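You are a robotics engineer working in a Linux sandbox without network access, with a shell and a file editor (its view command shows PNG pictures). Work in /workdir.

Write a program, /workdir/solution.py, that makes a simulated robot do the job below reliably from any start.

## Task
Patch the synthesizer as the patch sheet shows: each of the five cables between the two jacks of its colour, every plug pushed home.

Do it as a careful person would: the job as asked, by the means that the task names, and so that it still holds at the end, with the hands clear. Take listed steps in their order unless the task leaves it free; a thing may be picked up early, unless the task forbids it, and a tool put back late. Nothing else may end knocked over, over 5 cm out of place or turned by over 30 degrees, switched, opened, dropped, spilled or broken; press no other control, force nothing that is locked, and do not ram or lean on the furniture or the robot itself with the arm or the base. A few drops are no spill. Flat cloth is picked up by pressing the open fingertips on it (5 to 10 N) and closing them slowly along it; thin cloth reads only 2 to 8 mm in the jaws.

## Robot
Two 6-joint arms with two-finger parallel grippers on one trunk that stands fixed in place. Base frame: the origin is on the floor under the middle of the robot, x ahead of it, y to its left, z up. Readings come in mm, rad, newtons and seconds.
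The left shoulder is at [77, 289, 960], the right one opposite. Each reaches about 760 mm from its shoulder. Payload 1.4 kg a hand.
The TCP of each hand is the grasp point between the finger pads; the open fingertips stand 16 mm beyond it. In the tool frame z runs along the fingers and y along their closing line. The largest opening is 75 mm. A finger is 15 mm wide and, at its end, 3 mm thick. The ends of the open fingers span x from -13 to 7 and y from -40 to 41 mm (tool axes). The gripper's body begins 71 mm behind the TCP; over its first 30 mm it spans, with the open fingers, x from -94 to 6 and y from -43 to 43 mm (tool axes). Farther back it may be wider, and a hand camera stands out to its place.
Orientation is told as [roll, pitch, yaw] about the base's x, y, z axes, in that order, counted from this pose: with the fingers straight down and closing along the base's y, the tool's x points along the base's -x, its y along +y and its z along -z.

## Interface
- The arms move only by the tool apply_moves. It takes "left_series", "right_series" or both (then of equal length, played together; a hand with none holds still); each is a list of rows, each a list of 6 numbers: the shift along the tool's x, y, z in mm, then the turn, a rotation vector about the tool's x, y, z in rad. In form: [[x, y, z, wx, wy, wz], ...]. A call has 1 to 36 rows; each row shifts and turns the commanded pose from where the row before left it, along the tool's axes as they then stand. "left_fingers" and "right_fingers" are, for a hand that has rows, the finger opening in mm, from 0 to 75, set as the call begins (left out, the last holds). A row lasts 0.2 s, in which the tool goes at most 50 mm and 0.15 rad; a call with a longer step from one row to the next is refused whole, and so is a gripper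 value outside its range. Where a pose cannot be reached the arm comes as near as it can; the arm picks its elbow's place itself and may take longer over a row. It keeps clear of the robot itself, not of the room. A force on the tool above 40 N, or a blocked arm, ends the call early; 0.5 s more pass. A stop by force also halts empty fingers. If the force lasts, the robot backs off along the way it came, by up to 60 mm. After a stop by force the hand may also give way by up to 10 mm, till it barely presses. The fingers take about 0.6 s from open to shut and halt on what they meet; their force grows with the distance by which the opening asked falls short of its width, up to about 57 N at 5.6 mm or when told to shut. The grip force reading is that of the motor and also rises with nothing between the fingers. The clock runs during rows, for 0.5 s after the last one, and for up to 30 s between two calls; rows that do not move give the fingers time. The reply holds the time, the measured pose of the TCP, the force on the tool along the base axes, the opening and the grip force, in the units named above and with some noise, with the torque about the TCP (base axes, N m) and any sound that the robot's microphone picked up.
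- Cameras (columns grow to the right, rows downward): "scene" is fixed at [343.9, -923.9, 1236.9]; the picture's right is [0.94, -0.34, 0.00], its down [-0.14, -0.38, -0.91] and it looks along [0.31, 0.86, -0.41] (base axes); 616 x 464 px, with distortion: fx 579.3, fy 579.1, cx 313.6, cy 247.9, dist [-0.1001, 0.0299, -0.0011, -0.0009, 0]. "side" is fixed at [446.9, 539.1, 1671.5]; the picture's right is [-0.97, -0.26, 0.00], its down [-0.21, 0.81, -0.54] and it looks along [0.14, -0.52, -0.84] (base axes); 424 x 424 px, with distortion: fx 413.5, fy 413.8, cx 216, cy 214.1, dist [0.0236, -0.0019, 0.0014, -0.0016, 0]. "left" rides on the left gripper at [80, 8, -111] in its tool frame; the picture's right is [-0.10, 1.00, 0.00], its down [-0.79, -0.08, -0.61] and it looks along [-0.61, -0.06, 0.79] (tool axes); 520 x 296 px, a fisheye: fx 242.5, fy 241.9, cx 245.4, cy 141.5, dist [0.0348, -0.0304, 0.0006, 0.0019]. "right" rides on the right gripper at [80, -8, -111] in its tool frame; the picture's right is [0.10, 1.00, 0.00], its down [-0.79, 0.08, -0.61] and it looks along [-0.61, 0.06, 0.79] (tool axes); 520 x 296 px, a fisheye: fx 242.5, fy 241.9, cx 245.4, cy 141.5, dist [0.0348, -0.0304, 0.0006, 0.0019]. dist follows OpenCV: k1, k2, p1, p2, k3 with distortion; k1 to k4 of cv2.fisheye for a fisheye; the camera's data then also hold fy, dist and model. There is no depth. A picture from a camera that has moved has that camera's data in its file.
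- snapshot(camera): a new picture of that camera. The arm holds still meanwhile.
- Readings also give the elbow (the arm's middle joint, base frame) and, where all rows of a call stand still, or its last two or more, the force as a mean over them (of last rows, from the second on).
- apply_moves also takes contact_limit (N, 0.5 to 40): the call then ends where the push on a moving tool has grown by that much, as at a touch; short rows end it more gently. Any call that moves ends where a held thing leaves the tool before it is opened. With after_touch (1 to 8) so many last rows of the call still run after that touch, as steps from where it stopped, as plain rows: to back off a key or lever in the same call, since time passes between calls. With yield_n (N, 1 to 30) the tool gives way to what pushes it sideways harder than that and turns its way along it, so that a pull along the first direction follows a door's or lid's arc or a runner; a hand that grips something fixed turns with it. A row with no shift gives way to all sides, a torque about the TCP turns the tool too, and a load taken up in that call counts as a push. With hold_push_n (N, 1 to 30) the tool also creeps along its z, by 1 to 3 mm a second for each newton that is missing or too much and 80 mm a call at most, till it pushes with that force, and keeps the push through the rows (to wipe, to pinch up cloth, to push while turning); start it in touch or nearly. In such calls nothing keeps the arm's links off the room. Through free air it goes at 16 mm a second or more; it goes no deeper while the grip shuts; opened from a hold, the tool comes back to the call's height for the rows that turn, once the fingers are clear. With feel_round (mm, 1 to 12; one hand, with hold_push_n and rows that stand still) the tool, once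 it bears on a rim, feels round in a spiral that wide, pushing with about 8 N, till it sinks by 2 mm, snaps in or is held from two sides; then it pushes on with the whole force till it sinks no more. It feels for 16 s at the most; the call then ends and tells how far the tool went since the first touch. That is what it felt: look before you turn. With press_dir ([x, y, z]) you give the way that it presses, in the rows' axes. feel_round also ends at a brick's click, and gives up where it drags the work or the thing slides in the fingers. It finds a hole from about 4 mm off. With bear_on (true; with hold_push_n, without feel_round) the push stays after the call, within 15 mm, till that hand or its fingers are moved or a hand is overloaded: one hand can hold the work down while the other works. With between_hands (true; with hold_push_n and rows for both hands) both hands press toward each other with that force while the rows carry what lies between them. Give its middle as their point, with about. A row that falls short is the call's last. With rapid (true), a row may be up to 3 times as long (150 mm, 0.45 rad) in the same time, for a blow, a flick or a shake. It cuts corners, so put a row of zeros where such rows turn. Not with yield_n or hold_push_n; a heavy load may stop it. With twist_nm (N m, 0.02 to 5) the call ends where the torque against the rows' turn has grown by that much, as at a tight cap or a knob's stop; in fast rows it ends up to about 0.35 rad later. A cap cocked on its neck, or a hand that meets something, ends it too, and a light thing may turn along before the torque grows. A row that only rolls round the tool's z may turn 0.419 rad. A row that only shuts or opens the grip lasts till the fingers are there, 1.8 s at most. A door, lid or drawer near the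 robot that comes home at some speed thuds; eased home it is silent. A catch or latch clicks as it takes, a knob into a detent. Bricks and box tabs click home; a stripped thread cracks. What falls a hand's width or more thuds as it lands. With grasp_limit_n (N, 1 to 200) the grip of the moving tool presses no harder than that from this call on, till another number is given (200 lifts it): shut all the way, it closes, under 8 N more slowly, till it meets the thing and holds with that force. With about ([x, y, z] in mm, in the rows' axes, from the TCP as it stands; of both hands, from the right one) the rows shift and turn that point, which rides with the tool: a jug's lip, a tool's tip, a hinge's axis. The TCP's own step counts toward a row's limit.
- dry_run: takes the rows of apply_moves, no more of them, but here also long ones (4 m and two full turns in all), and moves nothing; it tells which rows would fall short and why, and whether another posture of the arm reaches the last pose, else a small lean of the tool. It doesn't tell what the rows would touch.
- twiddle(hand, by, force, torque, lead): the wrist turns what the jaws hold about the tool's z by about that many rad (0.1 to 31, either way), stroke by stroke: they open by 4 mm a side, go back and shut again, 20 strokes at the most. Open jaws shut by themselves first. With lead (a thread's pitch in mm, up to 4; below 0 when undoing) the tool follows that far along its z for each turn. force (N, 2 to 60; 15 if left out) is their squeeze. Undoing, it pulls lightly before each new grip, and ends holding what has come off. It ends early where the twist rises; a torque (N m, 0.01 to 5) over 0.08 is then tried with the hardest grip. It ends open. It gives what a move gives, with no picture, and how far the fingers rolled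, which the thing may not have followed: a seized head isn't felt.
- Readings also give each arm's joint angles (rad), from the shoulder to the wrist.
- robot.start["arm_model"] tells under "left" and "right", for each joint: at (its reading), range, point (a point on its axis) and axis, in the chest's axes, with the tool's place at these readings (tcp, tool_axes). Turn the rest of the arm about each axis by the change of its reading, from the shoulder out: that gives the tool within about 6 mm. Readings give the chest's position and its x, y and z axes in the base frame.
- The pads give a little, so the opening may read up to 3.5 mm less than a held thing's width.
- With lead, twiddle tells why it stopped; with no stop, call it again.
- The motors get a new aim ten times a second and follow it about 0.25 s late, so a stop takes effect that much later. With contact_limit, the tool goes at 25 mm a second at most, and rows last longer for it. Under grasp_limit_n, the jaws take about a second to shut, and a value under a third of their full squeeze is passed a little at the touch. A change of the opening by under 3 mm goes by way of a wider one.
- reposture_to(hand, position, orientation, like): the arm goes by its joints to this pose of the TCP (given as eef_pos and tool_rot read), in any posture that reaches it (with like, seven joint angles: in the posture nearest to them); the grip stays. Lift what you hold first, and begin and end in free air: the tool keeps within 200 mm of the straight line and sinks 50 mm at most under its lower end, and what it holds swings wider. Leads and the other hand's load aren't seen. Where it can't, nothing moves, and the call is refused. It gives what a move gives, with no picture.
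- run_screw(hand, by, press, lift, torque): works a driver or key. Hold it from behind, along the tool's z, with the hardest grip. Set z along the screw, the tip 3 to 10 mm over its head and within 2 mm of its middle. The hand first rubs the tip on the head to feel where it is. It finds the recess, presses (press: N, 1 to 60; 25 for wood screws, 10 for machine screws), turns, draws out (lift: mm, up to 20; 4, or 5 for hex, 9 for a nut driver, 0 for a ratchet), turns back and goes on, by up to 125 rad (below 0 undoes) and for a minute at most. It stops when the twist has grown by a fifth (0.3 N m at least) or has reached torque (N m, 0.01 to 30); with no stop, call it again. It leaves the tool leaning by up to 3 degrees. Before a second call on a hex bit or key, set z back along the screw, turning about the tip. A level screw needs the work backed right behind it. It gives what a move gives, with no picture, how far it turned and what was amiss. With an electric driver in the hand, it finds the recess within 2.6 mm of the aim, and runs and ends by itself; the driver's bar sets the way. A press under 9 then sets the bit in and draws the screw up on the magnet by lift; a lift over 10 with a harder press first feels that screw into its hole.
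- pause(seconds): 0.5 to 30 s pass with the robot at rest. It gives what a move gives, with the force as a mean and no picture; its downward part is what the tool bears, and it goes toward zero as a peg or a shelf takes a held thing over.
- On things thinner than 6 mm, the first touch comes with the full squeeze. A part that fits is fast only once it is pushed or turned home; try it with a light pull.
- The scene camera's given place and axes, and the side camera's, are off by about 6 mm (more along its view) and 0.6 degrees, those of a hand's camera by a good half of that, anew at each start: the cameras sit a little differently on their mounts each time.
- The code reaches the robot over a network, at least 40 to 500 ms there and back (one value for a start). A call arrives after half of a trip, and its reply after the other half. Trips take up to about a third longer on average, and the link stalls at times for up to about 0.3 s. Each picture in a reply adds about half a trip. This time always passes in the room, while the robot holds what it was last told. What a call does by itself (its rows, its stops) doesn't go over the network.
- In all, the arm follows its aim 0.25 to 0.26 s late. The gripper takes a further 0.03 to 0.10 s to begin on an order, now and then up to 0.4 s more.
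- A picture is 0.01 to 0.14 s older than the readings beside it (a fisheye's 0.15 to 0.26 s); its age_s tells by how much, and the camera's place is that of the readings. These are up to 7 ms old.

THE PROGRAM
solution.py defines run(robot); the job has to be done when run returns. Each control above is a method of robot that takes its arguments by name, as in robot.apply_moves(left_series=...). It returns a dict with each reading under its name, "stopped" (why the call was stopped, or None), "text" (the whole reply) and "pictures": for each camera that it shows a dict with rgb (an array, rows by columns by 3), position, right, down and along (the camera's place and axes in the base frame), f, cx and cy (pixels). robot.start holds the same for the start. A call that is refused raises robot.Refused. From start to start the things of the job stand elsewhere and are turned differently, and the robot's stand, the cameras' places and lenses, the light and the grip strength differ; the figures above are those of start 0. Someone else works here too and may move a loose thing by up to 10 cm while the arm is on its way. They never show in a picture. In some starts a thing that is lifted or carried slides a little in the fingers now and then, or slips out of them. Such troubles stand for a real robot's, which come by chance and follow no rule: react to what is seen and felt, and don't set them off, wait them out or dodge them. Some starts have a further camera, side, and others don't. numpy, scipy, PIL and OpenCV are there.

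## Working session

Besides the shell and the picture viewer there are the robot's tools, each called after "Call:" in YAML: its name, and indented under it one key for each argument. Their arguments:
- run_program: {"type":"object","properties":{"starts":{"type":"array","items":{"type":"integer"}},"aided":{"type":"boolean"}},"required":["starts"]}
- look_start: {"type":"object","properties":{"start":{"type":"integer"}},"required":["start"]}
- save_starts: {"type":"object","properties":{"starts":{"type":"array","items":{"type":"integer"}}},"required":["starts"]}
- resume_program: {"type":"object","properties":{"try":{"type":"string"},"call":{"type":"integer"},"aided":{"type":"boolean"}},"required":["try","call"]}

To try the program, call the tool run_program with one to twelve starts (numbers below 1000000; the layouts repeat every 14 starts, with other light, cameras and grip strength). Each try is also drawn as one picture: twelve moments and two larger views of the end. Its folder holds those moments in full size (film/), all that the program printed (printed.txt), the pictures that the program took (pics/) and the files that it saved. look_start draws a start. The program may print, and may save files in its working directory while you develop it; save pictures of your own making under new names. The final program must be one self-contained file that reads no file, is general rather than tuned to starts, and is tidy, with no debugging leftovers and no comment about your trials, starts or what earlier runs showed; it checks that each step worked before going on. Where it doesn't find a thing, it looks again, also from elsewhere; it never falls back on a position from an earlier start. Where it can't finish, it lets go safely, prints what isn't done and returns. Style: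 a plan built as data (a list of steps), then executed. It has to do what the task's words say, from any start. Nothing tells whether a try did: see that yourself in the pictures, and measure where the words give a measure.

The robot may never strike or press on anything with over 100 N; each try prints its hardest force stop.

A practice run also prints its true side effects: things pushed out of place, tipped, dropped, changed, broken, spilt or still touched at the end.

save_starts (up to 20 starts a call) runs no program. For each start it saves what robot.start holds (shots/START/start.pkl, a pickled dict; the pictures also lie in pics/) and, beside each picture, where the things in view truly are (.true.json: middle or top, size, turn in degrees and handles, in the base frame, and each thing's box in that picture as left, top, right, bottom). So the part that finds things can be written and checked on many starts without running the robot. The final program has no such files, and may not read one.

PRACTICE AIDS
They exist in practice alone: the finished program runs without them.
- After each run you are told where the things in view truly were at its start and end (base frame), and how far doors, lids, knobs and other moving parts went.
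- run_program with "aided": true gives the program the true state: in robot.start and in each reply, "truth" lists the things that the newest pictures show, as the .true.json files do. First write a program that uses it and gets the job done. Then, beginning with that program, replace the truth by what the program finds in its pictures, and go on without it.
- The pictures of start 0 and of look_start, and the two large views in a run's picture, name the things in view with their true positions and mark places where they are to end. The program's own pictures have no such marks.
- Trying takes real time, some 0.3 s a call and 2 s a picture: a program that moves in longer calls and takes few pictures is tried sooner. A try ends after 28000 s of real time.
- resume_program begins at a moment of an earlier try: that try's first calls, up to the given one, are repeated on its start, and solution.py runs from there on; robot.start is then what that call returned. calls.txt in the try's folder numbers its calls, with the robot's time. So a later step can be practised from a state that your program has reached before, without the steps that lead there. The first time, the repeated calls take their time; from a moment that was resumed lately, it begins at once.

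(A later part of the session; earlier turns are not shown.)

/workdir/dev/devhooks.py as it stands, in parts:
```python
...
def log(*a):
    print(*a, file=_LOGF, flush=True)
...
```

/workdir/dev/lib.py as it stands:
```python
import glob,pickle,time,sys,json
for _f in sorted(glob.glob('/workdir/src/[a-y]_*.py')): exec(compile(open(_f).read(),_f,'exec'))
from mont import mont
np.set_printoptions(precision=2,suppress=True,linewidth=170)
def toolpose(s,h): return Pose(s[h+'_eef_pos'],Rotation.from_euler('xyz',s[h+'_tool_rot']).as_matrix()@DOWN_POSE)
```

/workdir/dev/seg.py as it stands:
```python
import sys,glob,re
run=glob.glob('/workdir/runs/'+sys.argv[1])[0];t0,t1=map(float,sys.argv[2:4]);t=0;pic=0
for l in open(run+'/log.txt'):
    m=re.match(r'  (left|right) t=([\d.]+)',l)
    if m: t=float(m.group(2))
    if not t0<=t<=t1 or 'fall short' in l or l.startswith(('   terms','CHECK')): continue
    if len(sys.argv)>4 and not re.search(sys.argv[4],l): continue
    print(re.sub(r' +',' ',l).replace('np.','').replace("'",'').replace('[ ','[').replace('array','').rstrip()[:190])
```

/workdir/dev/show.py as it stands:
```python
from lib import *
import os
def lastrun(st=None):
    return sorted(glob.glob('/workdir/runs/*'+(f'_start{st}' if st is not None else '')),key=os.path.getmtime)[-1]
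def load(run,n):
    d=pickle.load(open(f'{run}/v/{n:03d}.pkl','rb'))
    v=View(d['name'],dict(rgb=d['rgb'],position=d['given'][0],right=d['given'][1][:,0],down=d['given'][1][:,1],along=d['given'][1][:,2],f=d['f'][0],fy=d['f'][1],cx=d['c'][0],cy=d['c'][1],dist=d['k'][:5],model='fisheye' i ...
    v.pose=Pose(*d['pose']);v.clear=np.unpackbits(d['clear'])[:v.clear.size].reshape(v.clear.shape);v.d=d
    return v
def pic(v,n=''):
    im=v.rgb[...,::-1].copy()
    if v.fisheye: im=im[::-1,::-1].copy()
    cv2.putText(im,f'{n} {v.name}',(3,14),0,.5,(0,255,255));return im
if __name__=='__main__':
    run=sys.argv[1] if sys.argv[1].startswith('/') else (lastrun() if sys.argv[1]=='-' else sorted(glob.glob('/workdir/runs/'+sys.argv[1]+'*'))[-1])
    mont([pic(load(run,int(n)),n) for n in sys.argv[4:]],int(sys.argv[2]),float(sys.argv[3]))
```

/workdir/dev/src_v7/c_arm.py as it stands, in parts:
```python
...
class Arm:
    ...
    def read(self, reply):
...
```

```bash
cd /workdir; python dev/seg.py 026_start1030 283 602 | grep -vE "^\[pic|^look|cheapest|^ blue" | cut -c1-160 | grep -vE "^ left t=" 
```

```text
 right t=288.0 rows=20 at=[213.4 -151.2 857.3] err=[2.4 0. -0.8] F=[0.9 0.4 0.2] w=0.0 {right_fingers: 0.0} g=34.9
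 right t=293.3 rows=18 at=[241.4 -123.8 857.6] err=[0.4 -2.6 -0.6] F=[-1.5 -0.8 0. ] w=0.0 {} g=35.0
LYING blue [[-28.1 -271.2 -40.8] head 64 rise 18 ev 1.8] TRUE []
grasp right lean 65 roll 45 skew -12 bite 6.0 direct True cost 4.2 room 17.0 open 30.0 deeper 4.2 clutter 2/269
 right t=301.7 rows=12 at=[272. -99.9 796.3] err=[-0.5 -1. 0.1] F=[-0.6 -0.4 1. ] w=30.0 {right_fingers: 30.0} g=0.1
refit by [0.5 -4.7 0.1] turn -1 evidence 0.88 [1. 1. 0. 0.9]
 right t=303.4 rows=5 at=[262.7 -86.3 773.1] err=[-0.6 -2.1 0.5] F=[-1. -0.2 0. ] w=30.0 {} g=0.1
 right t=305.2 rows=6 at=[262.5 -80.2 765.9] err=[-0.9 -0.2 4.9] F=[1.1 -4.2 7.3] w=29.6 {} g=0.0
set down off by [1.3 -0.9 -0.7 -0.2 -0.1 -0.4]
 right t=308.4 rows=7 at=[263.7 -79.9 762.2] err=[0.3 0.2 1.1] F=[-1.4 -0.3 0.8] w=11.0 {grasp_limit_n: 10, right_fingers: 0.0} g=10.5
 right t=309.9 rows=5 at=[273.7 -106. 795.1] err=[2. -2.1 -1.4] F=[0.8 0.6 -1.3] w=10.6 {grasp_limit_n: 200} g=51.4
mouth turn 22.5 2.189722051951046
brushing route 13
 right t=317.6 rows=32 at=[439.9 86.5 872.8] err=[-2.3 0.7 0.4] F=[-0.8 -1.2 1.2] w=10.6 {} g=51.6
 right t=319.3 rows=6 at=[440.9 83.9 848.6] err=[-1.2 -1.8 0.2] F=[-1.3 -1.3 -0.1] w=10.6 {} g=51.0
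hold [30.1 0.9 21.5] was [28.3 0. 20.5] lean 79.3 side 0.2 [True_] from [-114.2 182.8 125.7]
hold [30.3 -0.2 21.3] was [30.1 0.9 21.5] lean 81.5 side -0.5 [True_, True_] from [-246.9 41.7 125.6]
 right t=332.8 rows=9 at=[433.9 87.6 846.5] err=[2.2 -1.1 10.6] F=[2. -1.2 5.3] w=10.6 {} g=51.0
 right t=334.8 rows=7 at=[432. 81.5 838. ] err=[2.2 -8.1 9.8] F=[-0.9 -4.6 7.6] w=10.6 {} g=50.7
 right t=336.9 rows=7 at=[430.1 83.6 835.9] err=[0.5 -11.7 8.7] F=[-0.4 -5.7 6.5] w=10.6 {} g=51.2
hidden
hold [32.1 0. 21.2] was [30.3 -0.2 21.3] lean 82.1 side 0.0 [True_, True_] from [-238.3 50.3 126.6]
 right t=342.5 rows=9 at=[431.5 84.2 831.4] err=[2.7 -13.9 20.6] F=[-1.5 -4. 14.6] w=10.6 {} g=51.4
enter tip [0.8 -6.7 -0.5] [-1.5 -4. 14.6]
 right t=347.4 rows=21 at=[432.2 85.3 831.3] err=[3.5 -12.7 20.5] F=[-2.6 -4.7 14.8] w=10.6 {} g=51.1
enter tip [1.7 -5.4 -0.6] [-2.6 -4.7 14.8]
 right t=352.2 rows=21 at=[432.1 85. 831.2] err=[3.3 -13.1 20.3] F=[-3.1 -5.1 14.4] w=10.6 {} g=51.1
enter tip [1.4 -5.9 -0.7] [-3.1 -5.1 14.4]
 right t=357.1 rows=21 at=[432.4 84.6 831.7] err=[3.7 -13.5 21. ] F=[-2.3 -4.7 14.9] w=10.6 {} g=50.4
enter tip [2. -6. -0.1] [-2.3 -4.7 14.9]
 right t=359.3 rows=8 at=[432.3 82.9 842.5] err=[-0.1 -1.7 -1.3] F=[1.2 2.6 -1.8] w=10.6 {} g=51.2
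mouth turn 29.999999999999996 3.241327602013265
 right t=360.9 rows=4 at=[432.3 86.8 847.5] err=[0.1 -0.6 -1.3] F=[-0.3 1.2 -1.4] w=10.6 {} g=51.2
hold [30.2 -0.5 23.3] was [32.1 0. 21.2] lean 78.7 side 0.2 [True_] from [-92.5 197.7 125.2]
hold [29.9 -0.7 23.5] was [30.2 -0.5 23.3] lean 77.7 side -0.0 [True_, True_] from [-184.7 138.9 125.3]
 right t=372.4 rows=7 at=[431.5 86.7 838.1] err=[-0.3 -2.1 0.7] F=[-1.2 -0.7 0.4] w=10.6 {} g=51.0
 right t=374.5 rows=7 at=[432.6 88.9 838. ] err=[0.6 -1.5 1.3] F=[-0.9 0.3 0.7] w=10.6 {} g=51.2
 right t=376.5 rows=7 at=[432. 88.3 836.7] err=[0.6 -2. 0.4] F=[-1.2 -1.9 -0.1] w=10.6 {} g=51.0
hold [28.1 -0.1 23.9] was [29.9 -0.7 23.5] lean 76.5 side 0.0 [True_, True_] from [-184.7 138.8 125. ]
 right t=379.8 rows=7 at=[431. 88.1 837.8] err=[0. -2. 2.3] F=[-0.6 -2.2 0.2] w=10.6 {} g=50.5
hold [30.2 -0.6 22.8] was [28.1 -0.1 23.9] lean 79.8 side 0.1 [True_, True_] from [-184.8 138.9 125.3]
 right t=383.1 rows=7 at=[431.1 91.5 834.9] err=[-0.2 0.7 -0.1] F=[-1.6 -1.6 1.1] w=10.6 {} g=50.9
 right t=385.2 rows=7 at=[430.6 88. 837.3] err=[-0.8 -0.5 0.6] F=[-1.6 -0.2 0.3] w=10.6 {} g=50.9
 right t=387.2 rows=7 at=[431.5 88.6 837.1] err=[-0.4 -0.5 0.7] F=[-0.7 -1.8 -0.1] w=10.6 {} g=51.1
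hold [28.4 0.9 23.6] was [30.2 -0.6 22.8] lean 78.6 side -0.0 [True_, True_] from [-185.2 138.5 125.5]
 right t=390.9 rows=9 at=[432.3 87.4 829.6] err=[3.8 0.4 13.2] F=[-1.7 -2.3 8.2] w=10.6 {} g=51.0
enter tip [2.1 -0.2 -0.9] [-1.7 -2.3 8.2]
 right t=395.8 rows=21 at=[432.3 87.6 829.4] err=[3.8 0.4 12.9] F=[-0.5 1.3 8.8] w=10.6 {} g=51.3
enter tip [2.1 -0.4 -1. ] [-0.5 1.3 8.8]
 right t=400.6 rows=21 at=[432.3 87.1 829.5] err=[3.9 -0.1 13.1] F=[0.1 0.3 9.3] w=10.6 {} g=51.2
enter tip [2.4 -0.8 -0.8] [0.1 0.3 9.3]
 right t=405.5 rows=21 at=[432.7 86.4 829.5] err=[4.3 -0.7 13.1] F=[-0.3 1.3 8.6] w=10.6 {} g=51.0
enter tip [2.7 -1.4 -0.8] [-0.3 1.3 8.6]
 right t=407.3 rows=6 at=[432.7 85.6 840.8] err=[-0.1 -0.8 -0.8] F=[2.3 2.6 -1.7] w=10.6 {} g=51.0
mouth turn 29.999999999999996 3.1522472381071056
 right t=408.9 rows=4 at=[430. 85.5 846.4] err=[-1. -1.4 -0.2] F=[0.5 1. -1.3] w=10.6 {} g=51.3
hold [35.3 0.2 22.7] was [28.4 0.9 23.6] lean 78.8 side 0.1 [True_] from [-218.1 32.3 124.4]
hold [36.3 -0.1 18.9] was [35.3 0.2 22.7] lean 89.1 side 0.2 [True_, True_] from [-190.1 137. 123.1]
 right t=423.1 rows=8 at=[432.5 87.4 840.6] err=[-0.1 -0.4 -0.3] F=[-1.1 -2.2 0.9] w=10.6 {} g=51.0
hold [36.3 1. 17.2] was [36.3 -0.1 18.9] lean 94.4 side -0.0 [True_, True_] from [-189.9 137.6 123.5]
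 right t=426.5 rows=7 at=[430.9 88.6 842.2] err=[0.2 0.8 2.5] F=[-0.8 -0.5 3. ] w=10.6 {} g=50.8
 right t=428.5 rows=7 at=[431.3 87.7 841. ] err=[0.8 0.9 3.7] F=[-1.3 -2.5 4.9] w=10.6 {} g=50.9
 right t=430.6 rows=7 at=[430.4 87.1 841. ] err=[0.5 0.6 5. ] F=[-1.2 -1.8 4.2] w=10.6 {} g=51.2
hold [35.8 0.2 14.7] was [36.3 1. 17.2] lean 99.4 side 0.1 [True_, True_] from [-189.8 137.1 123.7]
TROUBLE the right arm cannot reach its way
 right t=445.1 rows=57 at=[346.2 -20.6 938.2] err=[72.9 87.9 141.9] F=[1.2 1.2 0. ] w=10.6 {} g=51.4
 right t=449.9 rows=57 at=[272.4 -104.2 794.7] err=[0.6 -0.3 -1.7] F=[-1.1 0.2 0.8] w=10.6 {} g=50.8
stage right at [37. -336. -45.5] heading 150 rise 0 roll 0 lean 99 room 49 cost 8.4
 right t=456.9 rows=16 at=[255.9 -162.7 802.7] err=[0.3 1.6 -0.2] F=[1.3 0.9 -0.3] w=10.6 {} g=51.5
 right t=458.6 rows=6 at=[256.9 -157.1 771.1] err=[2.7 2.2 -0.2] F=[0.2 0.4 0.6] w=10.6 {} g=51.2
 right t=460.2 rows=5 at=[255.4 -157.7 765.3] err=[3.8 2.1 4.1] F=[-2.3 1.5 24.7] w=10.6 {} g=51.0
set down off by [1.5 0.3 1.8 0.2 -0.7 0.1]
 right t=462.0 rows=5 at=[253.1 -159.3 761.4] err=[1.5 0.5 0.2] F=[-0.6 0. 6.6] w=23.2 {grasp_limit_n: 200, right_fingers: 20.0} g=34.3
 right t=463.6 rows=5 at=[255.9 -166.2 801.2] err=[0.3 -1.8 -1.8] F=[0.2 0.3 -1.5] w=23.2 {} g=33.4
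 TEXT [heard: thud, stopped in row 10 (right hand): the held thing left the tool; the commanded pose is now the measured one]
 right t=466.4 rows=25 at=[285.1 -274.8 891. ] err=[-42.1 189.7 -96.2] F=[0.2 -0.3 0.7] w=19.8 {} g=0.1 stopped in row 10 (right hand): the held thing left the 
 right t=471.4 rows=17 at=[319.8 -460.5 988.3] err=[-0.2 -0.5 0.2] F=[-0.5 -0.2 1.1] w=19.8 {} g=0.2
========= a blue plug into OUT jack 4
 right t=475.5 rows=14 at=[254.8 -134.6 858.4] err=[-1.1 0.5 0.3] F=[0.9 0.1 0.1] w=0.0 {right_fingers: 0.0} g=39.4
 right t=479.5 rows=10 at=[254.8 -225. 857.7] err=[-1.1 0.1 -0.7] F=[1.3 0.7 2. ] w=0.0 {} g=39.5
LYING blue [[108.5 -269.3 -45.5] head 92 rise 0 ev 1.4] TRUE []
grasp right lean 70 roll 10 skew -36 bite 4.5 direct True cost 8.5 room 23.2 open 34.0 deeper 0.0 clutter 12/150
 right t=487.6 rows=11 at=[376.1 -168.5 803.1] err=[-0.4 0.6 1.1] F=[-1.8 0.5 0.4] w=33.8 {right_fingers: 34.0} g=0.1
refit by [-1.2 -4.5 0.4] turn -1 evidence 0.94 [1. 1. 0. 1.]
 right t=489.6 rows=6 at=[360.9 -170.9 773.3] err=[-2.1 -0. 0.8] F=[2.5 0.6 -1.3] w=33.8 {} g=0.0
 right t=491.3 rows=6 at=[365.9 -170.2 762.7] err=[-0.4 -0.5 3.6] F=[4. 0.8 5.6] w=33.8 {} g=0.0
set down off by [5.6 -0.2 -2.2 0.1 -0.9 0.3]
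 right t=494.7 rows=7 at=[365.2 -171. 760.8] err=[-1.1 -1.3 1.7] F=[2.6 0.1 2. ] w=11.8 {grasp_limit_n: 10, right_fingers: 0.0} g=9.0
 right t=496.3 rows=5 at=[374.5 -174. 801.2] err=[0.8 0.1 -1.1] F=[0. 0.8 -0.5] w=10.6 {grasp_limit_n: 200} g=48.0
mouth turn 29.999999999999996 2.455573622485539
 right t=504.9 rows=54 at=[405.3 26.3 1017.8] err=[-32.5 -59.3 145.6] F=[-1.3 -3.3 -1.7] w=10.6 {} g=48.0
 right t=509.0 rows=54 at=[437.7 87.1 875.5] err=[0.6 0.9 2.2] F=[-1.8 -0.5 1.1] w=10.6 {} g=48.3
 right t=511.0 rows=7 at=[437. 87. 849.4] err=[-0.2 0.8 0.1] F=[-1. -1.4 -0.4] w=10.6 {} g=48.1
hold [39.6 0.8 18.2] was [29. 0. 22.9] lean 85.0 side 0.1 [True_] from [-112.9 175.7 123.3]
hold [40. -1.1 18.1] was [39.6 0.8 18.2] lean 86.0 side 0.9 [True_, True_] from [-232.8 19.9 121.7]
 right t=524.2 rows=9 at=[433.3 88.1 844.2] err=[0.2 -0.2 -0.2] F=[-0.5 -1.9 1.8] w=10.6 {} g=48.2
hold [40.7 0.7 18.4] was [40. -1.1 18.1] lean 85.4 side -0.0 [True_, True_] from [-232.8 19.6 121.8]
 right t=527.5 rows=7 at=[433.6 87.2 844.1] err=[0.9 0. -1.2] F=[0.7 -0.8 -0.1] w=10.6 {} g=48.6
 right t=529.6 rows=7 at=[433.2 87.3 846.1] err=[1.1 0.2 0. ] F=[-1. -0.7 0.4] w=10.6 {} g=48.0
hold [38. 1.4 18.3] was [40.7 0.7 18.4] lean 84.6 side -0.1 [True_, True_] from [-232.8 19.5 121.8]
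 right t=533.2 rows=7 at=[432.1 85.1 841.5] err=[0. -1. -1.4] F=[-1.1 -1.6 1.2] w=10.6 {} g=48.7
 right t=535.2 rows=7 at=[432.6 85.8 843.2] err=[-0.5 -1.4 -0.6] F=[-1.3 -2. 1. ] w=10.6 {} g=48.4
 right t=537.3 rows=7 at=[433.7 86.2 843.3] err=[0.2 -1.5 -0.1] F=[-1.3 -1.7 1.3] w=10.6 {} g=48.1
hold [38.6 0.6 18. ] was [38. 1.4 18.3] lean 85.6 side 0.2 [True_, True_] from [-232.7 19.2 121.9]
 right t=541.0 rows=9 at=[434. 87.9 836. ] err=[2.4 0.7 10.6] F=[-1.8 -2.5 8.8] w=10.6 {} g=47.8
enter tip [1.3 1. -1.9] [-1.8 -2.5 8.8]
 right t=545.9 rows=21 at=[434.5 87.4 836.2] err=[2.9 0.2 10.8] F=[-1.6 -1.5 7.6] w=10.6 {} g=48.2
enter tip [1.9 0.6 -1.6] [-1.6 -1.5 7.6]
 right t=550.7 rows=21 at=[434.2 88.4 836.6] err=[2.6 1.2 11.1] F=[0.6 0. 8.5] w=10.6 {} g=48.4
enter tip [1.6 1.6 -1.3] [0.6 0. 8.5]
 right t=555.6 rows=21 at=[434.7 87.8 836.7] err=[3.1 0.6 11.5] F=[1.4 2.4 6.3] w=10.6 {} g=47.6
enter tip [2.4 1.5 -1.1] [1.4 2.4 6.3]
 right t=557.2 rows=5 at=[434.5 87.7 845.5] err=[-0.2 -0. -3.3] F=[0.7 0.2 -1.3] w=10.6 {} g=48.3
mouth turn 22.5 4.160003831473315
 right t=559.0 rows=5 at=[435.8 88.4 851.4] err=[0.3 0.8 -3.1] F=[-0.5 -2.1 -0.5] w=10.6 {} g=48.2
hold [39.4 0.8 20. ] was [38.6 0.6 18. ] lean 83.7 side 0.0 [True_] from [-112.8 176.1 123.6]
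hold [40.3 -1.6 20.4] was [39.4 0.8 20. ] lean 83.8 side 1.5 [True_, True_] from [-169.4 103.1 122.3]
 right t=572.0 rows=8 at=[432.7 87.7 846.4] err=[0.3 -0.7 0.9] F=[-0.7 -0.6 1.3] w=10.6 {} g=48.1
 right t=574.0 rows=7 at=[432.7 88.1 844.9] err=[0.5 -0.8 0.2] F=[-0.9 -1.1 1. ] w=10.6 {} g=48.7
hold [40.4 -1.4 20.3] was [40.3 -1.6 20.4] lean 84.0 side 0.3 [True_, True_] from [-169. 103.3 122.5]
 right t=577.8 rows=9 at=[432.1 90. 834.8] err=[1.4 1.2 7.6] F=[-1.1 -2.5 5.3] w=10.6 {} g=48.2
enter tip [-0.4 0.9 -5.7] [-1.1 -2.5 5.3]
 right t=583.4 rows=4 at=[433.1 89.3 833.7] err=[3.8 1.2 10.9] F=[0.6 -0.7 5.9] w=10.6 {} g=47.7
push 5 tip [0.8 0.1 -6.7] [0.6 -0.7 5.9] 0
 right t=584.6 rows=3 at=[433.3 89. 836.1] err=[1.3 -0.9 2.3] F=[0.8 -0.8 2.4] w=10.6 {} g=47.9
 right t=585.7 rows=3 at=[433.7 88.3 837.5] err=[0.5 -0.8 1.4] F=[-0.9 -0.7 2.7] w=10.6 {} g=48.2
 right t=587.3 rows=5 at=[434.1 88.6 837.6] err=[0.9 -0.5 1.6] F=[0.6 0.3 1.5] w=15.6 {grasp_limit_n: 200, right_fingers: 16.0} g=0.0
 right t=589.1 rows=6 at=[438.8 86.3 827.3] err=[0.4 -0. -2.9] F=[-0.5 -0.9 -0.2] w=15.6 {} g=0.1
 right t=590.3 rows=3 at=[438.6 86.3 829.5] err=[0.6 -0.3 -2.6] F=[1.2 1.9 -0.2] w=15.6 {} g=0.1
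 right t=592.1 rows=5 at=[438.5 86.3 829.5] err=[0.5 -0.3 -2.6] F=[-0.1 1.2 -0.9] w=0.0 {grasp_limit_n: 200, right_fingers: 0.0} g=38.9
regrip [0.2 -0.3 -0.5]
TROUBLE the plug has slipped
 right t=593.0 rows=2 at=[438.9 86.1 828.8] err=[0.4 -0.2 -0.7] F=[-0.7 -1.6 0.9] w=0.0 {} g=39.6
 right t=594.8 rows=5 at=[438.8 86.1 828.7] err=[0.3 -0.2 -0.8] F=[-0.6 0.8 0.7] w=28.1 {grasp_limit_n: 200, right_fingers: 28.0} g=0.1
 right t=596.2 rows=4 at=[420.5 90.7 851.9] err=[-0.8 -0.1 -5.3] F=[0.6 0.6 -0.7] w=28.1 {} g=0.1
```

```bash
cd /workdir; python dev/show.py 026_start1016 3 1.2 62 65 66 70 71 78 85 114 119; python - <<'E'
import glob,re
for r in sorted(glob.glob('/workdir/runs/02[3-6]*')):
    try: t=open(r+'/log.txt').read()
    except: continue
    s=sum(l.count('snap') for l in t.splitlines() if 'TEXT' in l and 'heard' in l);p=sum(l.count('pop') for l in t.splitlines() if 'TEXT' in l and 'heard' in l)
    print(r[-14:],s,p,s-p,'gaps without snap:',len(re.findall('^gap',t,re.M)))
E
```

```text
ns/023_start54 4 0 4 gaps without snap: 0
ns/024_start43 1 0 1 gaps without snap: 0
ns/025_start43 2 1 1 gaps without snap: 1
/026_start1008 10 0 10 gaps without snap: 13
/026_start1009 9 0 9 gaps without snap: 11
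/026_start1011 0 0 0 gaps without snap: 0
/026_start1012 10 0 10 gaps without snap: 16
/026_start1014 7 0 7 gaps without snap: 1
/026_start1016 10 1 9 gaps without snap: 15
/026_start1017 11 1 10 gaps without snap: 47
/026_start1019 10 0 10 gaps without snap: 14
/026_start1020 9 0 9 gaps without snap: 12
/026_start1021 10 0 10 gaps without snap: 12
/026_start1030 4 2 2 gaps without snap: 13
/026_start1034 12 2 10 gaps without snap: 14
```

View /workdir/dev/m.png

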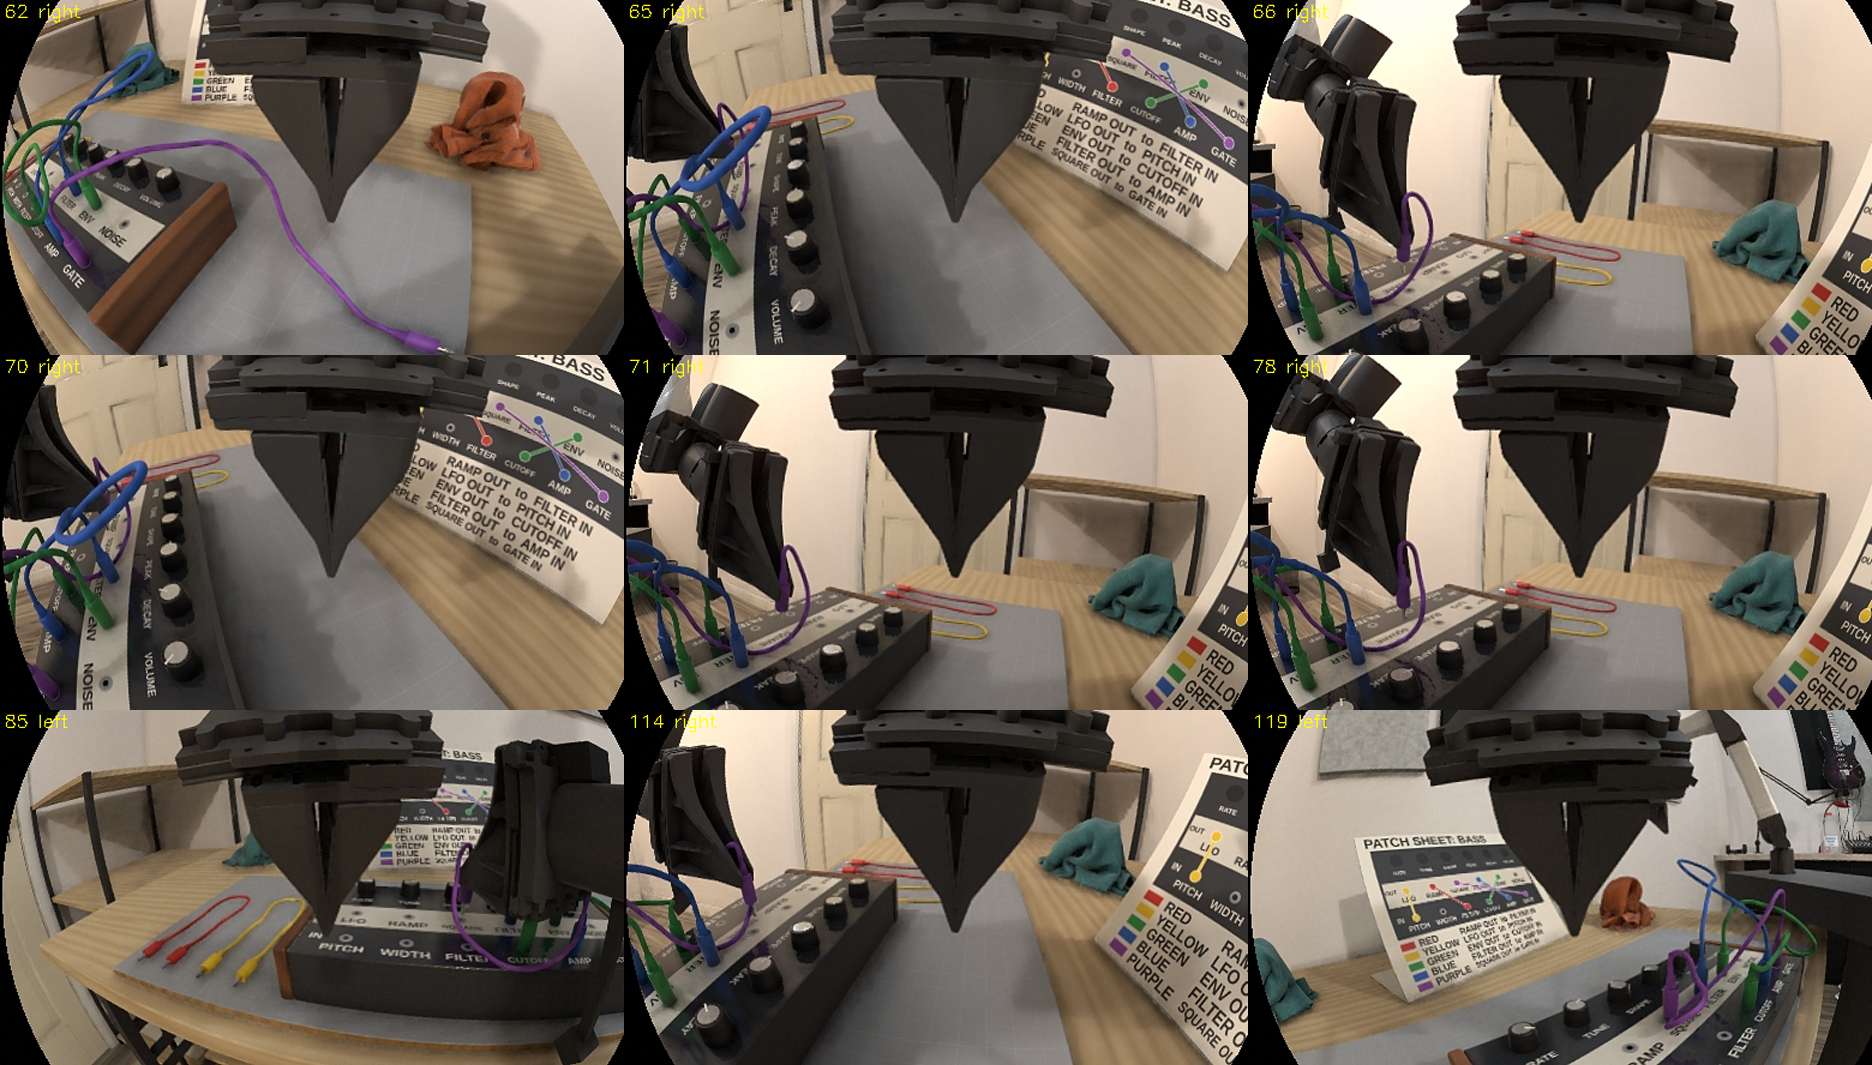

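```bash
cd /workdir; grep -n "^panel" runs/026_start1016/log.txt; python dev/seg.py 026_start1016 715 750 | cut -c1-170; python dev/seg.py 026_start1016 825 860 | cut -c1-170;  python dev/seg.py 026_start1016 1020 1060 | cut -c1-170; grep CHECKPOINT runs/026_start1016/log.txt | tr '\n' ' '
```

```text
39:panel [464.8 100.  797.8] -44.328456263640874 TRUE None
 left t=720.4 rows=26 at=[256.2 -148.9 802.3] err=[-1.4 1.7 3. ] F=[-1.2 3.6 1.3] w=28.1 {left_fingers: 28.0} g=0.1
[pic 64 left]
refit by [-5.6 -4.7 2.1] turn -0 evidence 0.97 [1. 1. 0. 1.]
 left t=722.4 rows=6 at=[236.7 -164.6 772. ] err=[-3.2 1. 1.4] F=[-1. 2.5 1. ] w=28.1 {} g=0.0
 left t=724.2 rows=6 at=[236.9 -164.6 766.3] err=[-4. 0.2 9.3] F=[0.8 4.9 10.1] w=27.7 {} g=0.0
set down off by [-0.7 2.7 3.2 -0. 1.2 -0.2]
 left t=727.2 rows=7 at=[239. -168.1 766.2] err=[-1.9 -3.3 9.4] F=[2.7 3.2 9.2] w=11.2 {grasp_limit_n: 10, left_fingers: 0.0} g=10.4
 left t=728.8 rows=5 at=[246.7 -158. 799. ] err=[-2. 0.3 -1.5] F=[0.8 -2.2 -0.2] w=10.4 {grasp_limit_n: 200} g=46.8
mouth turn 0.0 1.3106034286614174
 left t=734.0 rows=20 at=[237.1 -70.2 1010.4] err=[-0.5 -0.4 -2.4] F=[1.8 -2.5 -0.1] w=10.4 {} g=46.8
 left t=739.9 rows=25 at=[474.5 123.8 1012.1] err=[-1.3 1.1 -0.8] F=[-0.2 0.4 1.2] w=10.4 {} g=46.7
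 left t=745.6 rows=24 at=[473.7 124.2 873.5] err=[-2.1 1.5 0.6] F=[0.2 0.4 2.1] w=10.4 {} g=46.5
 left t=747.6 rows=7 at=[473.2 123.7 848.9] err=[-2.7 1. -0. ] F=[-0.1 0.3 1.8] w=10.4 {} g=46.5
 right t=825.7 rows=21 at=[318.8 -461.2 989.4] err=[-1.2 -1.3 1.7] F=[-1.1 1.4 -0.6] w=0.0 {} g=39.2
 left t=831.9 rows=24 at=[264.8 -53.7 799. ] err=[-2. 0.2 -1.5] F=[-1.7 3.4 0.2] w=27.4 {left_fingers: 28.0} g=0.1
[pic 69 left]
refit by [0.5 -0.3 1.4] turn -1 evidence 0.95 [1. 1. 0. 1.]
 left t=833.9 rows=6 at=[261.9 -40.1 769.4] err=[-0. 0.5 -1.6] F=[-1.2 2.6 0.1] w=27.4 {} g=0.1
 left t=835.7 rows=6 at=[262.4 -40.8 764.9] err=[-1.6 4.9 7.9] F=[-0.8 -0.2 10.5] w=27.7 {} g=0.6
set down off by [0.4 -0.1 1.8 0.3 -0. 0.3]
 left t=838.7 rows=7 at=[259.7 -41.1 765.1] err=[-4.3 4.6 8.1] F=[1.2 -6.2 10.3] w=11.5 {grasp_limit_n: 10, left_fingers: 0.0} g=5.9
 left t=840.5 rows=6 at=[260.8 -40. 799.8] err=[-1. 0.1 -3.2] F=[0.8 -2.3 -0.6] w=10.8 {grasp_limit_n: 200} g=50.4
mouth turn 0.0 1.3808158951652345
 left t=844.3 rows=14 at=[261.2 -39.5 1010.9] err=[0.5 0.5 -1.9] F=[0.2 0.9 -1.5] w=10.8 {} g=50.8
 left t=850.8 rows=28 at=[475.2 124.5 1012.7] err=[0.3 0.9 -0.2] F=[-0.1 -0.5 0.2] w=10.8 {} g=51.2
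 left t=856.5 rows=24 at=[474.8 123.3 870.4] err=[-0.2 -0.3 -1.9] F=[0.2 0.8 0.7] w=10.8 {} g=50.7
 left t=858.5 rows=7 at=[475. 123.9 847.9] err=[-0.1 0.4 -0.5] F=[-0.1 0.3 1. ] w=10.8 {} g=50.8
 right t=1021.5 rows=7 at=[424. 47.4 996.3] err=[-0. -0.9 2. ] F=[-0.2 -1.1 0.1] w=16.6 {} g=0.0
 right t=1023.3 rows=5 at=[424.2 47.6 996.1] err=[0.2 -0.7 1.8] F=[-2.6 -1.9 -0.1] w=2.2 {grasp_limit_n: 200, right_fingers: 0.0} g=50.6
PIN 0 2.2
 left t=1025.0 rows=5 at=[420.4 84.2 995.8] err=[-1.1 0.6 -2. ] F=[-0.3 0.8 0.3] w=19.4 {grasp_limit_n: 200, left_fingers: 20.0} g=0.1
 left t=1027.0 rows=7 at=[423.1 88.6 999.7] err=[0.7 1.5 -0.5] F=[-1.4 0.7 -0.8] w=19.4 {} g=0.0
 left t=1029.2 rows=8 at=[426.2 89. 996.7] err=[-0.5 1.5 -2.2] F=[-2.5 1.5 -0.4] w=19.4 {} g=0.0
 left t=1031.2 rows=7 at=[426.3 88. 996.8] err=[-0.8 1.6 -4. ] F=[-1.6 0. -0.8] w=19.4 {} g=0.5
 left t=1033.2 rows=7 at=[427.1 88.2 997.7] err=[-0.4 2.1 -4.9] F=[-2.5 0.3 0.1] w=19.4 {} g=0.6
 left t=1035.0 rows=5 at=[426.9 88.5 995.6] err=[-0.5 2.4 -7.1] F=[-2.6 0.8 0.4] w=10.8 {grasp_limit_n: 200, left_fingers: 0.0} g=50.3
 right t=1036.8 rows=5 at=[425.8 47.8 995.1] err=[1.8 -0.5 0.7] F=[0.4 -0.1 1.2] w=20.2 {grasp_limit_n: 200, right_fingers: 20.0} g=0.0
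 right t=1038.6 rows=6 at=[424.9 3.6 1027.8] err=[-0.6 -0.2 -0.4] F=[1.9 1. 0.3] w=20.2 {} g=0.1
mouth turn 0.0 1.2108433150873008
 right t=1043.6 rows=20 at=[320.6 -460.9 988.6] err=[0.6 -0.9 0.8] F=[-0.3 0.7 -0.4] w=20.2 {} g=0.1
 left t=1044.9 rows=3 at=[429.2 89.3 1011.2] err=[2.3 0.8 -1.7] F=[0.4 -0.5 -2.1] w=10.8 {} g=50.8
 left t=1050.2 rows=22 at=[474.6 124. 1011.5] err=[-0.9 1.1 -1.5] F=[0.4 0. 1.1] w=10.8 {} g=51.8
 left t=1055.6 rows=23 at=[474.5 124.6 874.6] err=[-1. 1.7 -0.6] F=[-0.8 -0.2 0.5] w=10.8 {} g=51.7
 left t=1057.6 rows=7 at=[476.4 124.2 851.2] err=[0.8 1.2 0.1] F=[-0.4 -0.3 0.5] w=10.8 {} g=50.4
CHECKPOINT 60 0 CHECKPOINT 60 1 CHECKPOINT 103 2 CHECKPOINT 161 3 CHECKPOINT 255 4 CHECKPOINT 303 5 CHECKPOINT 334 6 CHECKPOINT 389 7 CHECKPOINT 431 8 CHECKPOINT 472 9 CHECKPOINT 555 10 CHECKPOINT 782 11 CHECKPOINT 879 12 CHECKPOINT 941 13 CHECKPOINT 993 14 CHECKPOINT 1047 15 CHECKPOINT 1137 16 CHECKPOINT 1198 17 CHECKPOINT 1260 18 
```

```bash
cd /workdir; python dev/show.py 026_start1030 3 1.2 33 36 37 38 39 41 44 47 54; python dev/seg.py 026_start1030 826 1022 | grep -vE "^\[pic|^look|cheapest|^ green" | cut -c1-160 | grep -vE "^ right t=" | tail -75
```

```text
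gap (OUT, 3) 0.8 evidence 0.98 of 2
========= a green plug into IN jack 4
 left t=831.8 rows=17 at=[320.8 456.5 986.9] err=[0.9 -3.6 -1.2] F=[-0.9 -0.2 -0.2] w=0.0 {} g=39.6
LYING green [[-53.1 -261. -45.5] head 40 rise -0 ev 1.9] TRUE []
grasp left lean 70 roll 0 skew -24 bite 6.0 direct True cost 3.8 room 6.9 open 32.0 deeper 0.0 clutter 0/27
 left t=855.0 rows=24 at=[251.6 -51.8 801.3] err=[-0.9 -0.4 -2. ] F=[-2.1 3. 0.3] w=31.9 {left_fingers: 32.0} g=0.1
refit by [-2.4 -2. 1.1] turn 0 evidence 0.97 [1. 1. 0. 1.]
 left t=856.9 rows=6 at=[248.2 -52.4 770.6] err=[-1.7 1. -0.8] F=[-0.2 0.3 0. ] w=31.9 {} g=0.1
 left t=858.7 rows=6 at=[249.6 -54.6 764.5] err=[-5. 2.4 7.3] F=[3.4 -1.9 10. ] w=31.9 {} g=0.2
set down off by [-0.2 -1.2 1.1 0.1 -0.3 -0.4]
 left t=862.0 rows=7 at=[248. -55.6 764.5] err=[-6.6 1.4 7.3] F=[3.6 -3.4 9.7] w=11.0 {grasp_limit_n: 10, left_fingers: 0.0} g=12.7
 left t=863.8 rows=6 at=[247.6 -54.3 798.9] err=[-2.5 -0.7 -4.4] F=[-0.1 -0.4 -1. ] w=10.6 {grasp_limit_n: 200} g=51.4
mouth turn 14.999999999999998 1.1431031630070496
 left t=872.2 rows=36 at=[403.9 118.2 870. ] err=[-3. -2.2 -3. ] F=[-1.5 0.7 1.3] w=10.6 {} g=51.3
 left t=874.0 rows=6 at=[403.3 119.3 846.5] err=[-3.7 -1.1 -2.5] F=[0. 0.5 2.5] w=10.6 {} g=51.1
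hold [33. 0.8 23. ] was [29.3 0. 21. ] lean 71.3 side -1.0 [True_] from [-76.4 -242.7 121.3]
hold [32.8 0.1 22.4] was [33. 0.8 23. ] lean 72.3 side -0.2 [True_, True_] from [122.5 -209. 120.6]
 left t=887.8 rows=7 at=[404.5 120.1 840.3] err=[-1.4 -0.4 -1.3] F=[-0.2 -1.1 -0.5] w=10.6 {} g=50.6
 left t=889.9 rows=7 at=[406. 120.8 841.8] err=[-1. 0.1 -0.9] F=[-0.1 -1. 0.5] w=10.6 {} g=50.7
hold [33.5 1.4 22.9] was [32.8 0.1 22.4] lean 74.0 side 0.0 [True_, True_] from [122.4 -209.1 120.5]
 left t=893.2 rows=7 at=[402.8 119.3 841.1] err=[-2.2 -0.6 -2. ] F=[1.1 0.1 1. ] w=10.6 {} g=51.2
 left t=895.2 rows=7 at=[403.1 119.3 841.9] err=[-2.8 -1.1 -2.1] F=[-0.8 0. 1.6] w=10.6 {} g=50.9
 left t=897.3 rows=7 at=[405.4 119.6 841.5] err=[-1.2 -1.2 -2.7] F=[-0.6 0.3 1.5] w=10.6 {} g=51.2
hold [33.8 1.4 21.3] was [33.5 1.4 22.9] lean 78.5 side 0.3 [True_, True_] from [122.4 -209.1 120.5]
TROUBLE the left arm cannot reach its way
 left t=912.3 rows=47 at=[222.5 -5.1 889.8] err=[-27.5 48.3 86.8] F=[0.1 -0.6 1. ] w=10.6 {} g=51.1
 left t=915.0 rows=47 at=[248.9 -54.6 801.2] err=[-1.2 -1.1 -2.1] F=[-1.9 2.3 0.1] w=10.6 {} g=51.3
stage left at [-3. -312. -45.5] heading 90 rise 0 roll 0 lean 79 room 24 cost 3.1
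 left t=919.1 rows=14 at=[251.5 -108.7 799.7] err=[-3.3 0.4 -3. ] F=[1.8 0. -0.8] w=10.6 {} g=50.9
 left t=920.9 rows=6 at=[247.3 -112.9 770.1] err=[-3. 0.9 -1.2] F=[0.4 -0.2 1.4] w=10.6 {} g=51.1
 left t=922.4 rows=5 at=[246.5 -113.1 767. ] err=[-4.8 1.3 6.5] F=[2. 5.7 13. ] w=10.6 {} g=51.4
set down off by [-2.6 1.7 3.7 0.2 1. -0.7]
 left t=924.2 rows=5 at=[247. -114.6 764.3] err=[-4.3 -0.2 3.9] F=[1.8 3.7 11.1] w=19.4 {grasp_limit_n: 200, left_fingers: 20.0} g=0.0
 left t=925.8 rows=5 at=[251.2 -109.4 798. ] err=[-3.6 -0.3 -4.6] F=[0.5 0.9 -1. ] w=19.4 {} g=0.0
 left t=932.5 rows=26 at=[318.7 457.7 988.5] err=[-1.3 -2.3 0.4] F=[-1.5 -1. -1.4] w=19.4 {} g=0.1
========= a green plug into IN jack 4
LYING green [[-8.4 -309.1 -45.5] head 91 rise 0 ev 1.8] TRUE []
grasp left lean 70 roll 0 skew 0 bite 6.0 direct True cost 2.0 room 9.5 open 28.0 deeper 0.0 clutter 0/39
 left t=956.3 rows=27 at=[255.3 -96.7 800.7] err=[-2.7 0.7 -0.3] F=[0.1 0.7 1.8] w=27.4 {left_fingers: 28.0} g=0.1
refit by [-1.5 -2.2 1.6] turn 0 evidence 0.97 [1. 1. 0. 1.]
 left t=958.3 rows=6 at=[247.4 -106.9 769.8] err=[-1.2 0.9 -1.1] F=[-0.2 1.1 0.3] w=27.4 {} g=0.1
 left t=960.0 rows=6 at=[246.4 -106.9 763.7] err=[-1.7 0.3 5.9] F=[1.6 7.1 14.2] w=27.4 {} g=0.0
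set down off by [-0.3 3.1 0.3 0.7 0.4 -0.4]
 left t=963.0 rows=7 at=[247.6 -110.3 763.7] err=[-0.5 -3.2 6. ] F=[1.3 6.5 12.8] w=11.4 {grasp_limit_n: 10, left_fingers: 0.0} g=5.8
 left t=964.6 rows=5 at=[253.4 -100.7 799.1] err=[-3.1 -1.2 -1.7] F=[1.4 -1.3 -0.9] w=10.6 {grasp_limit_n: 200} g=45.4
mouth turn 14.999999999999998 1.1430822576715223
 left t=973.0 rows=44 at=[337.7 182.8 922.5] err=[-69. 63.1 49.6] F=[-1.4 0.8 -1.4] w=10.6 {} g=44.5
 left t=975.1 rows=44 at=[405.1 118.9 869.5] err=[-2.3 -1.3 -3.3] F=[-0.7 1.5 0.8] w=10.6 {} g=45.4
 left t=976.9 rows=6 at=[404.7 120.1 845.9] err=[-2.7 -0.1 -2.9] F=[-0.3 -0.4 2.1] w=10.6 {} g=44.9
hold [31.5 -0.7 24. ] was [29.3 0. 20.5] lean 66.8 side 0.1 [True_] from [-73.7 -241.6 121.1]
hold [31.7 -1.5 23.4] was [31.5 -0.7 24. ] lean 68.9 side 1.3 [True_, True_] from [123.5 -208.9 120.2]
 left t=990.5 rows=8 at=[404.4 122.6 839.6] err=[-2.2 0.2 -1.7] F=[-0.4 0.1 1.9] w=10.6 {} g=45.2
 left t=992.5 rows=7 at=[406.2 122.1 839.7] err=[-2.2 -0.1 -2.8] F=[-0.6 0.2 1.3] w=10.6 {} g=45.3
hold [31.9 -0.5 22.1] was [31.7 -1.5 23.4] lean 72.7 side 0.2 [True_, True_] from [123.6 -208.8 120.3]
 left t=995.5 rows=7 at=[406. 122.5 839.9] err=[-1.7 -0.4 -2.9] F=[-0.1 0.8 1.9] w=10.6 {} g=45.2
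hold [32.9 0.2 21.9] was [31.9 -0.5 22.1] lean 74.7 side -0.1 [True_, True_] from [123.7 -208.8 120.2]
 left t=998.6 rows=7 at=[404.9 124. 840.2] err=[-1.4 0.8 -3.2] F=[-1.8 -0.2 1.3] w=10.6 {} g=44.9
 left t=1000.7 rows=7 at=[403.6 122.3 841.1] err=[-2.5 -0.1 -2.6] F=[0.6 0.5 1.2] w=10.6 {} g=45.0
 left t=1002.7 rows=7 at=[403.6 122.2 840.8] err=[-3.3 -0.7 -2.6] F=[-0.9 0.5 1.6] w=10.6 {} g=44.8
hold [31.9 -0. 21.9] was [32.9 0.2 21.9] lean 73.9 side 0.2 [True_, True_] from [123.8 -208.7 120.2]
 left t=1006.3 rows=9 at=[404.3 123.5 828.9] err=[1.8 -2.2 10. ] F=[1.3 -0.4 3.8] w=10.6 {} g=44.9
enter tip [-0.4 0.8 -5.9] [1.3 -0.4 3.8]
 left t=1013.6 rows=4 at=[402.7 121.8 826. ] err=[8.2 -6.2 18.7] F=[3.3 -1.8 1.8] w=10.6 {} g=44.9
push 5 tip [-1.9 -0.8 -8.8] [3.3 -1.8 1.8] 0
 left t=1015.0 rows=4 at=[402.5 123.1 824.2] err=[14.7 -7.9 31.4] F=[1.2 -0.5 8.7] w=10.6 {} g=44.8
push 8 tip [-2.1 0.3 -10.6] [1.2 -0.5 8.7] 0
 left t=1016.4 rows=4 at=[400.4 123.9 820.2] err=[20. -10.3 40.4] F=[0.1 -0.5 11.3] w=10.6 {} g=45.0
push 11 tip [-4.4 1.2 -14.6] [0.1 -0.5 11.3] 0
 left t=1017.7 rows=4 at=[399.7 122.9 818.1] err=[27.2 -14.6 53. ] F=[-2.4 2.2 15.3] w=10.6 {} g=44.8
push 14 tip [-5.2 0.2 -16.8] [-2.4 2.2 15.3] 0
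 TEXT [heard: snap]
 left t=1019.1 rows=4 at=[398.9 123.4 813.6] err=[34.8 -17.8 59.1] F=[0.5 -0.9 14.6] w=10.6 {} g=44.5
push 17 tip [-6.5 0.8 -21.4] [0.5 -0.9 14.6] 1
TROUBLE the left arm cannot reach its way
 TEXT [heard: pop]
```

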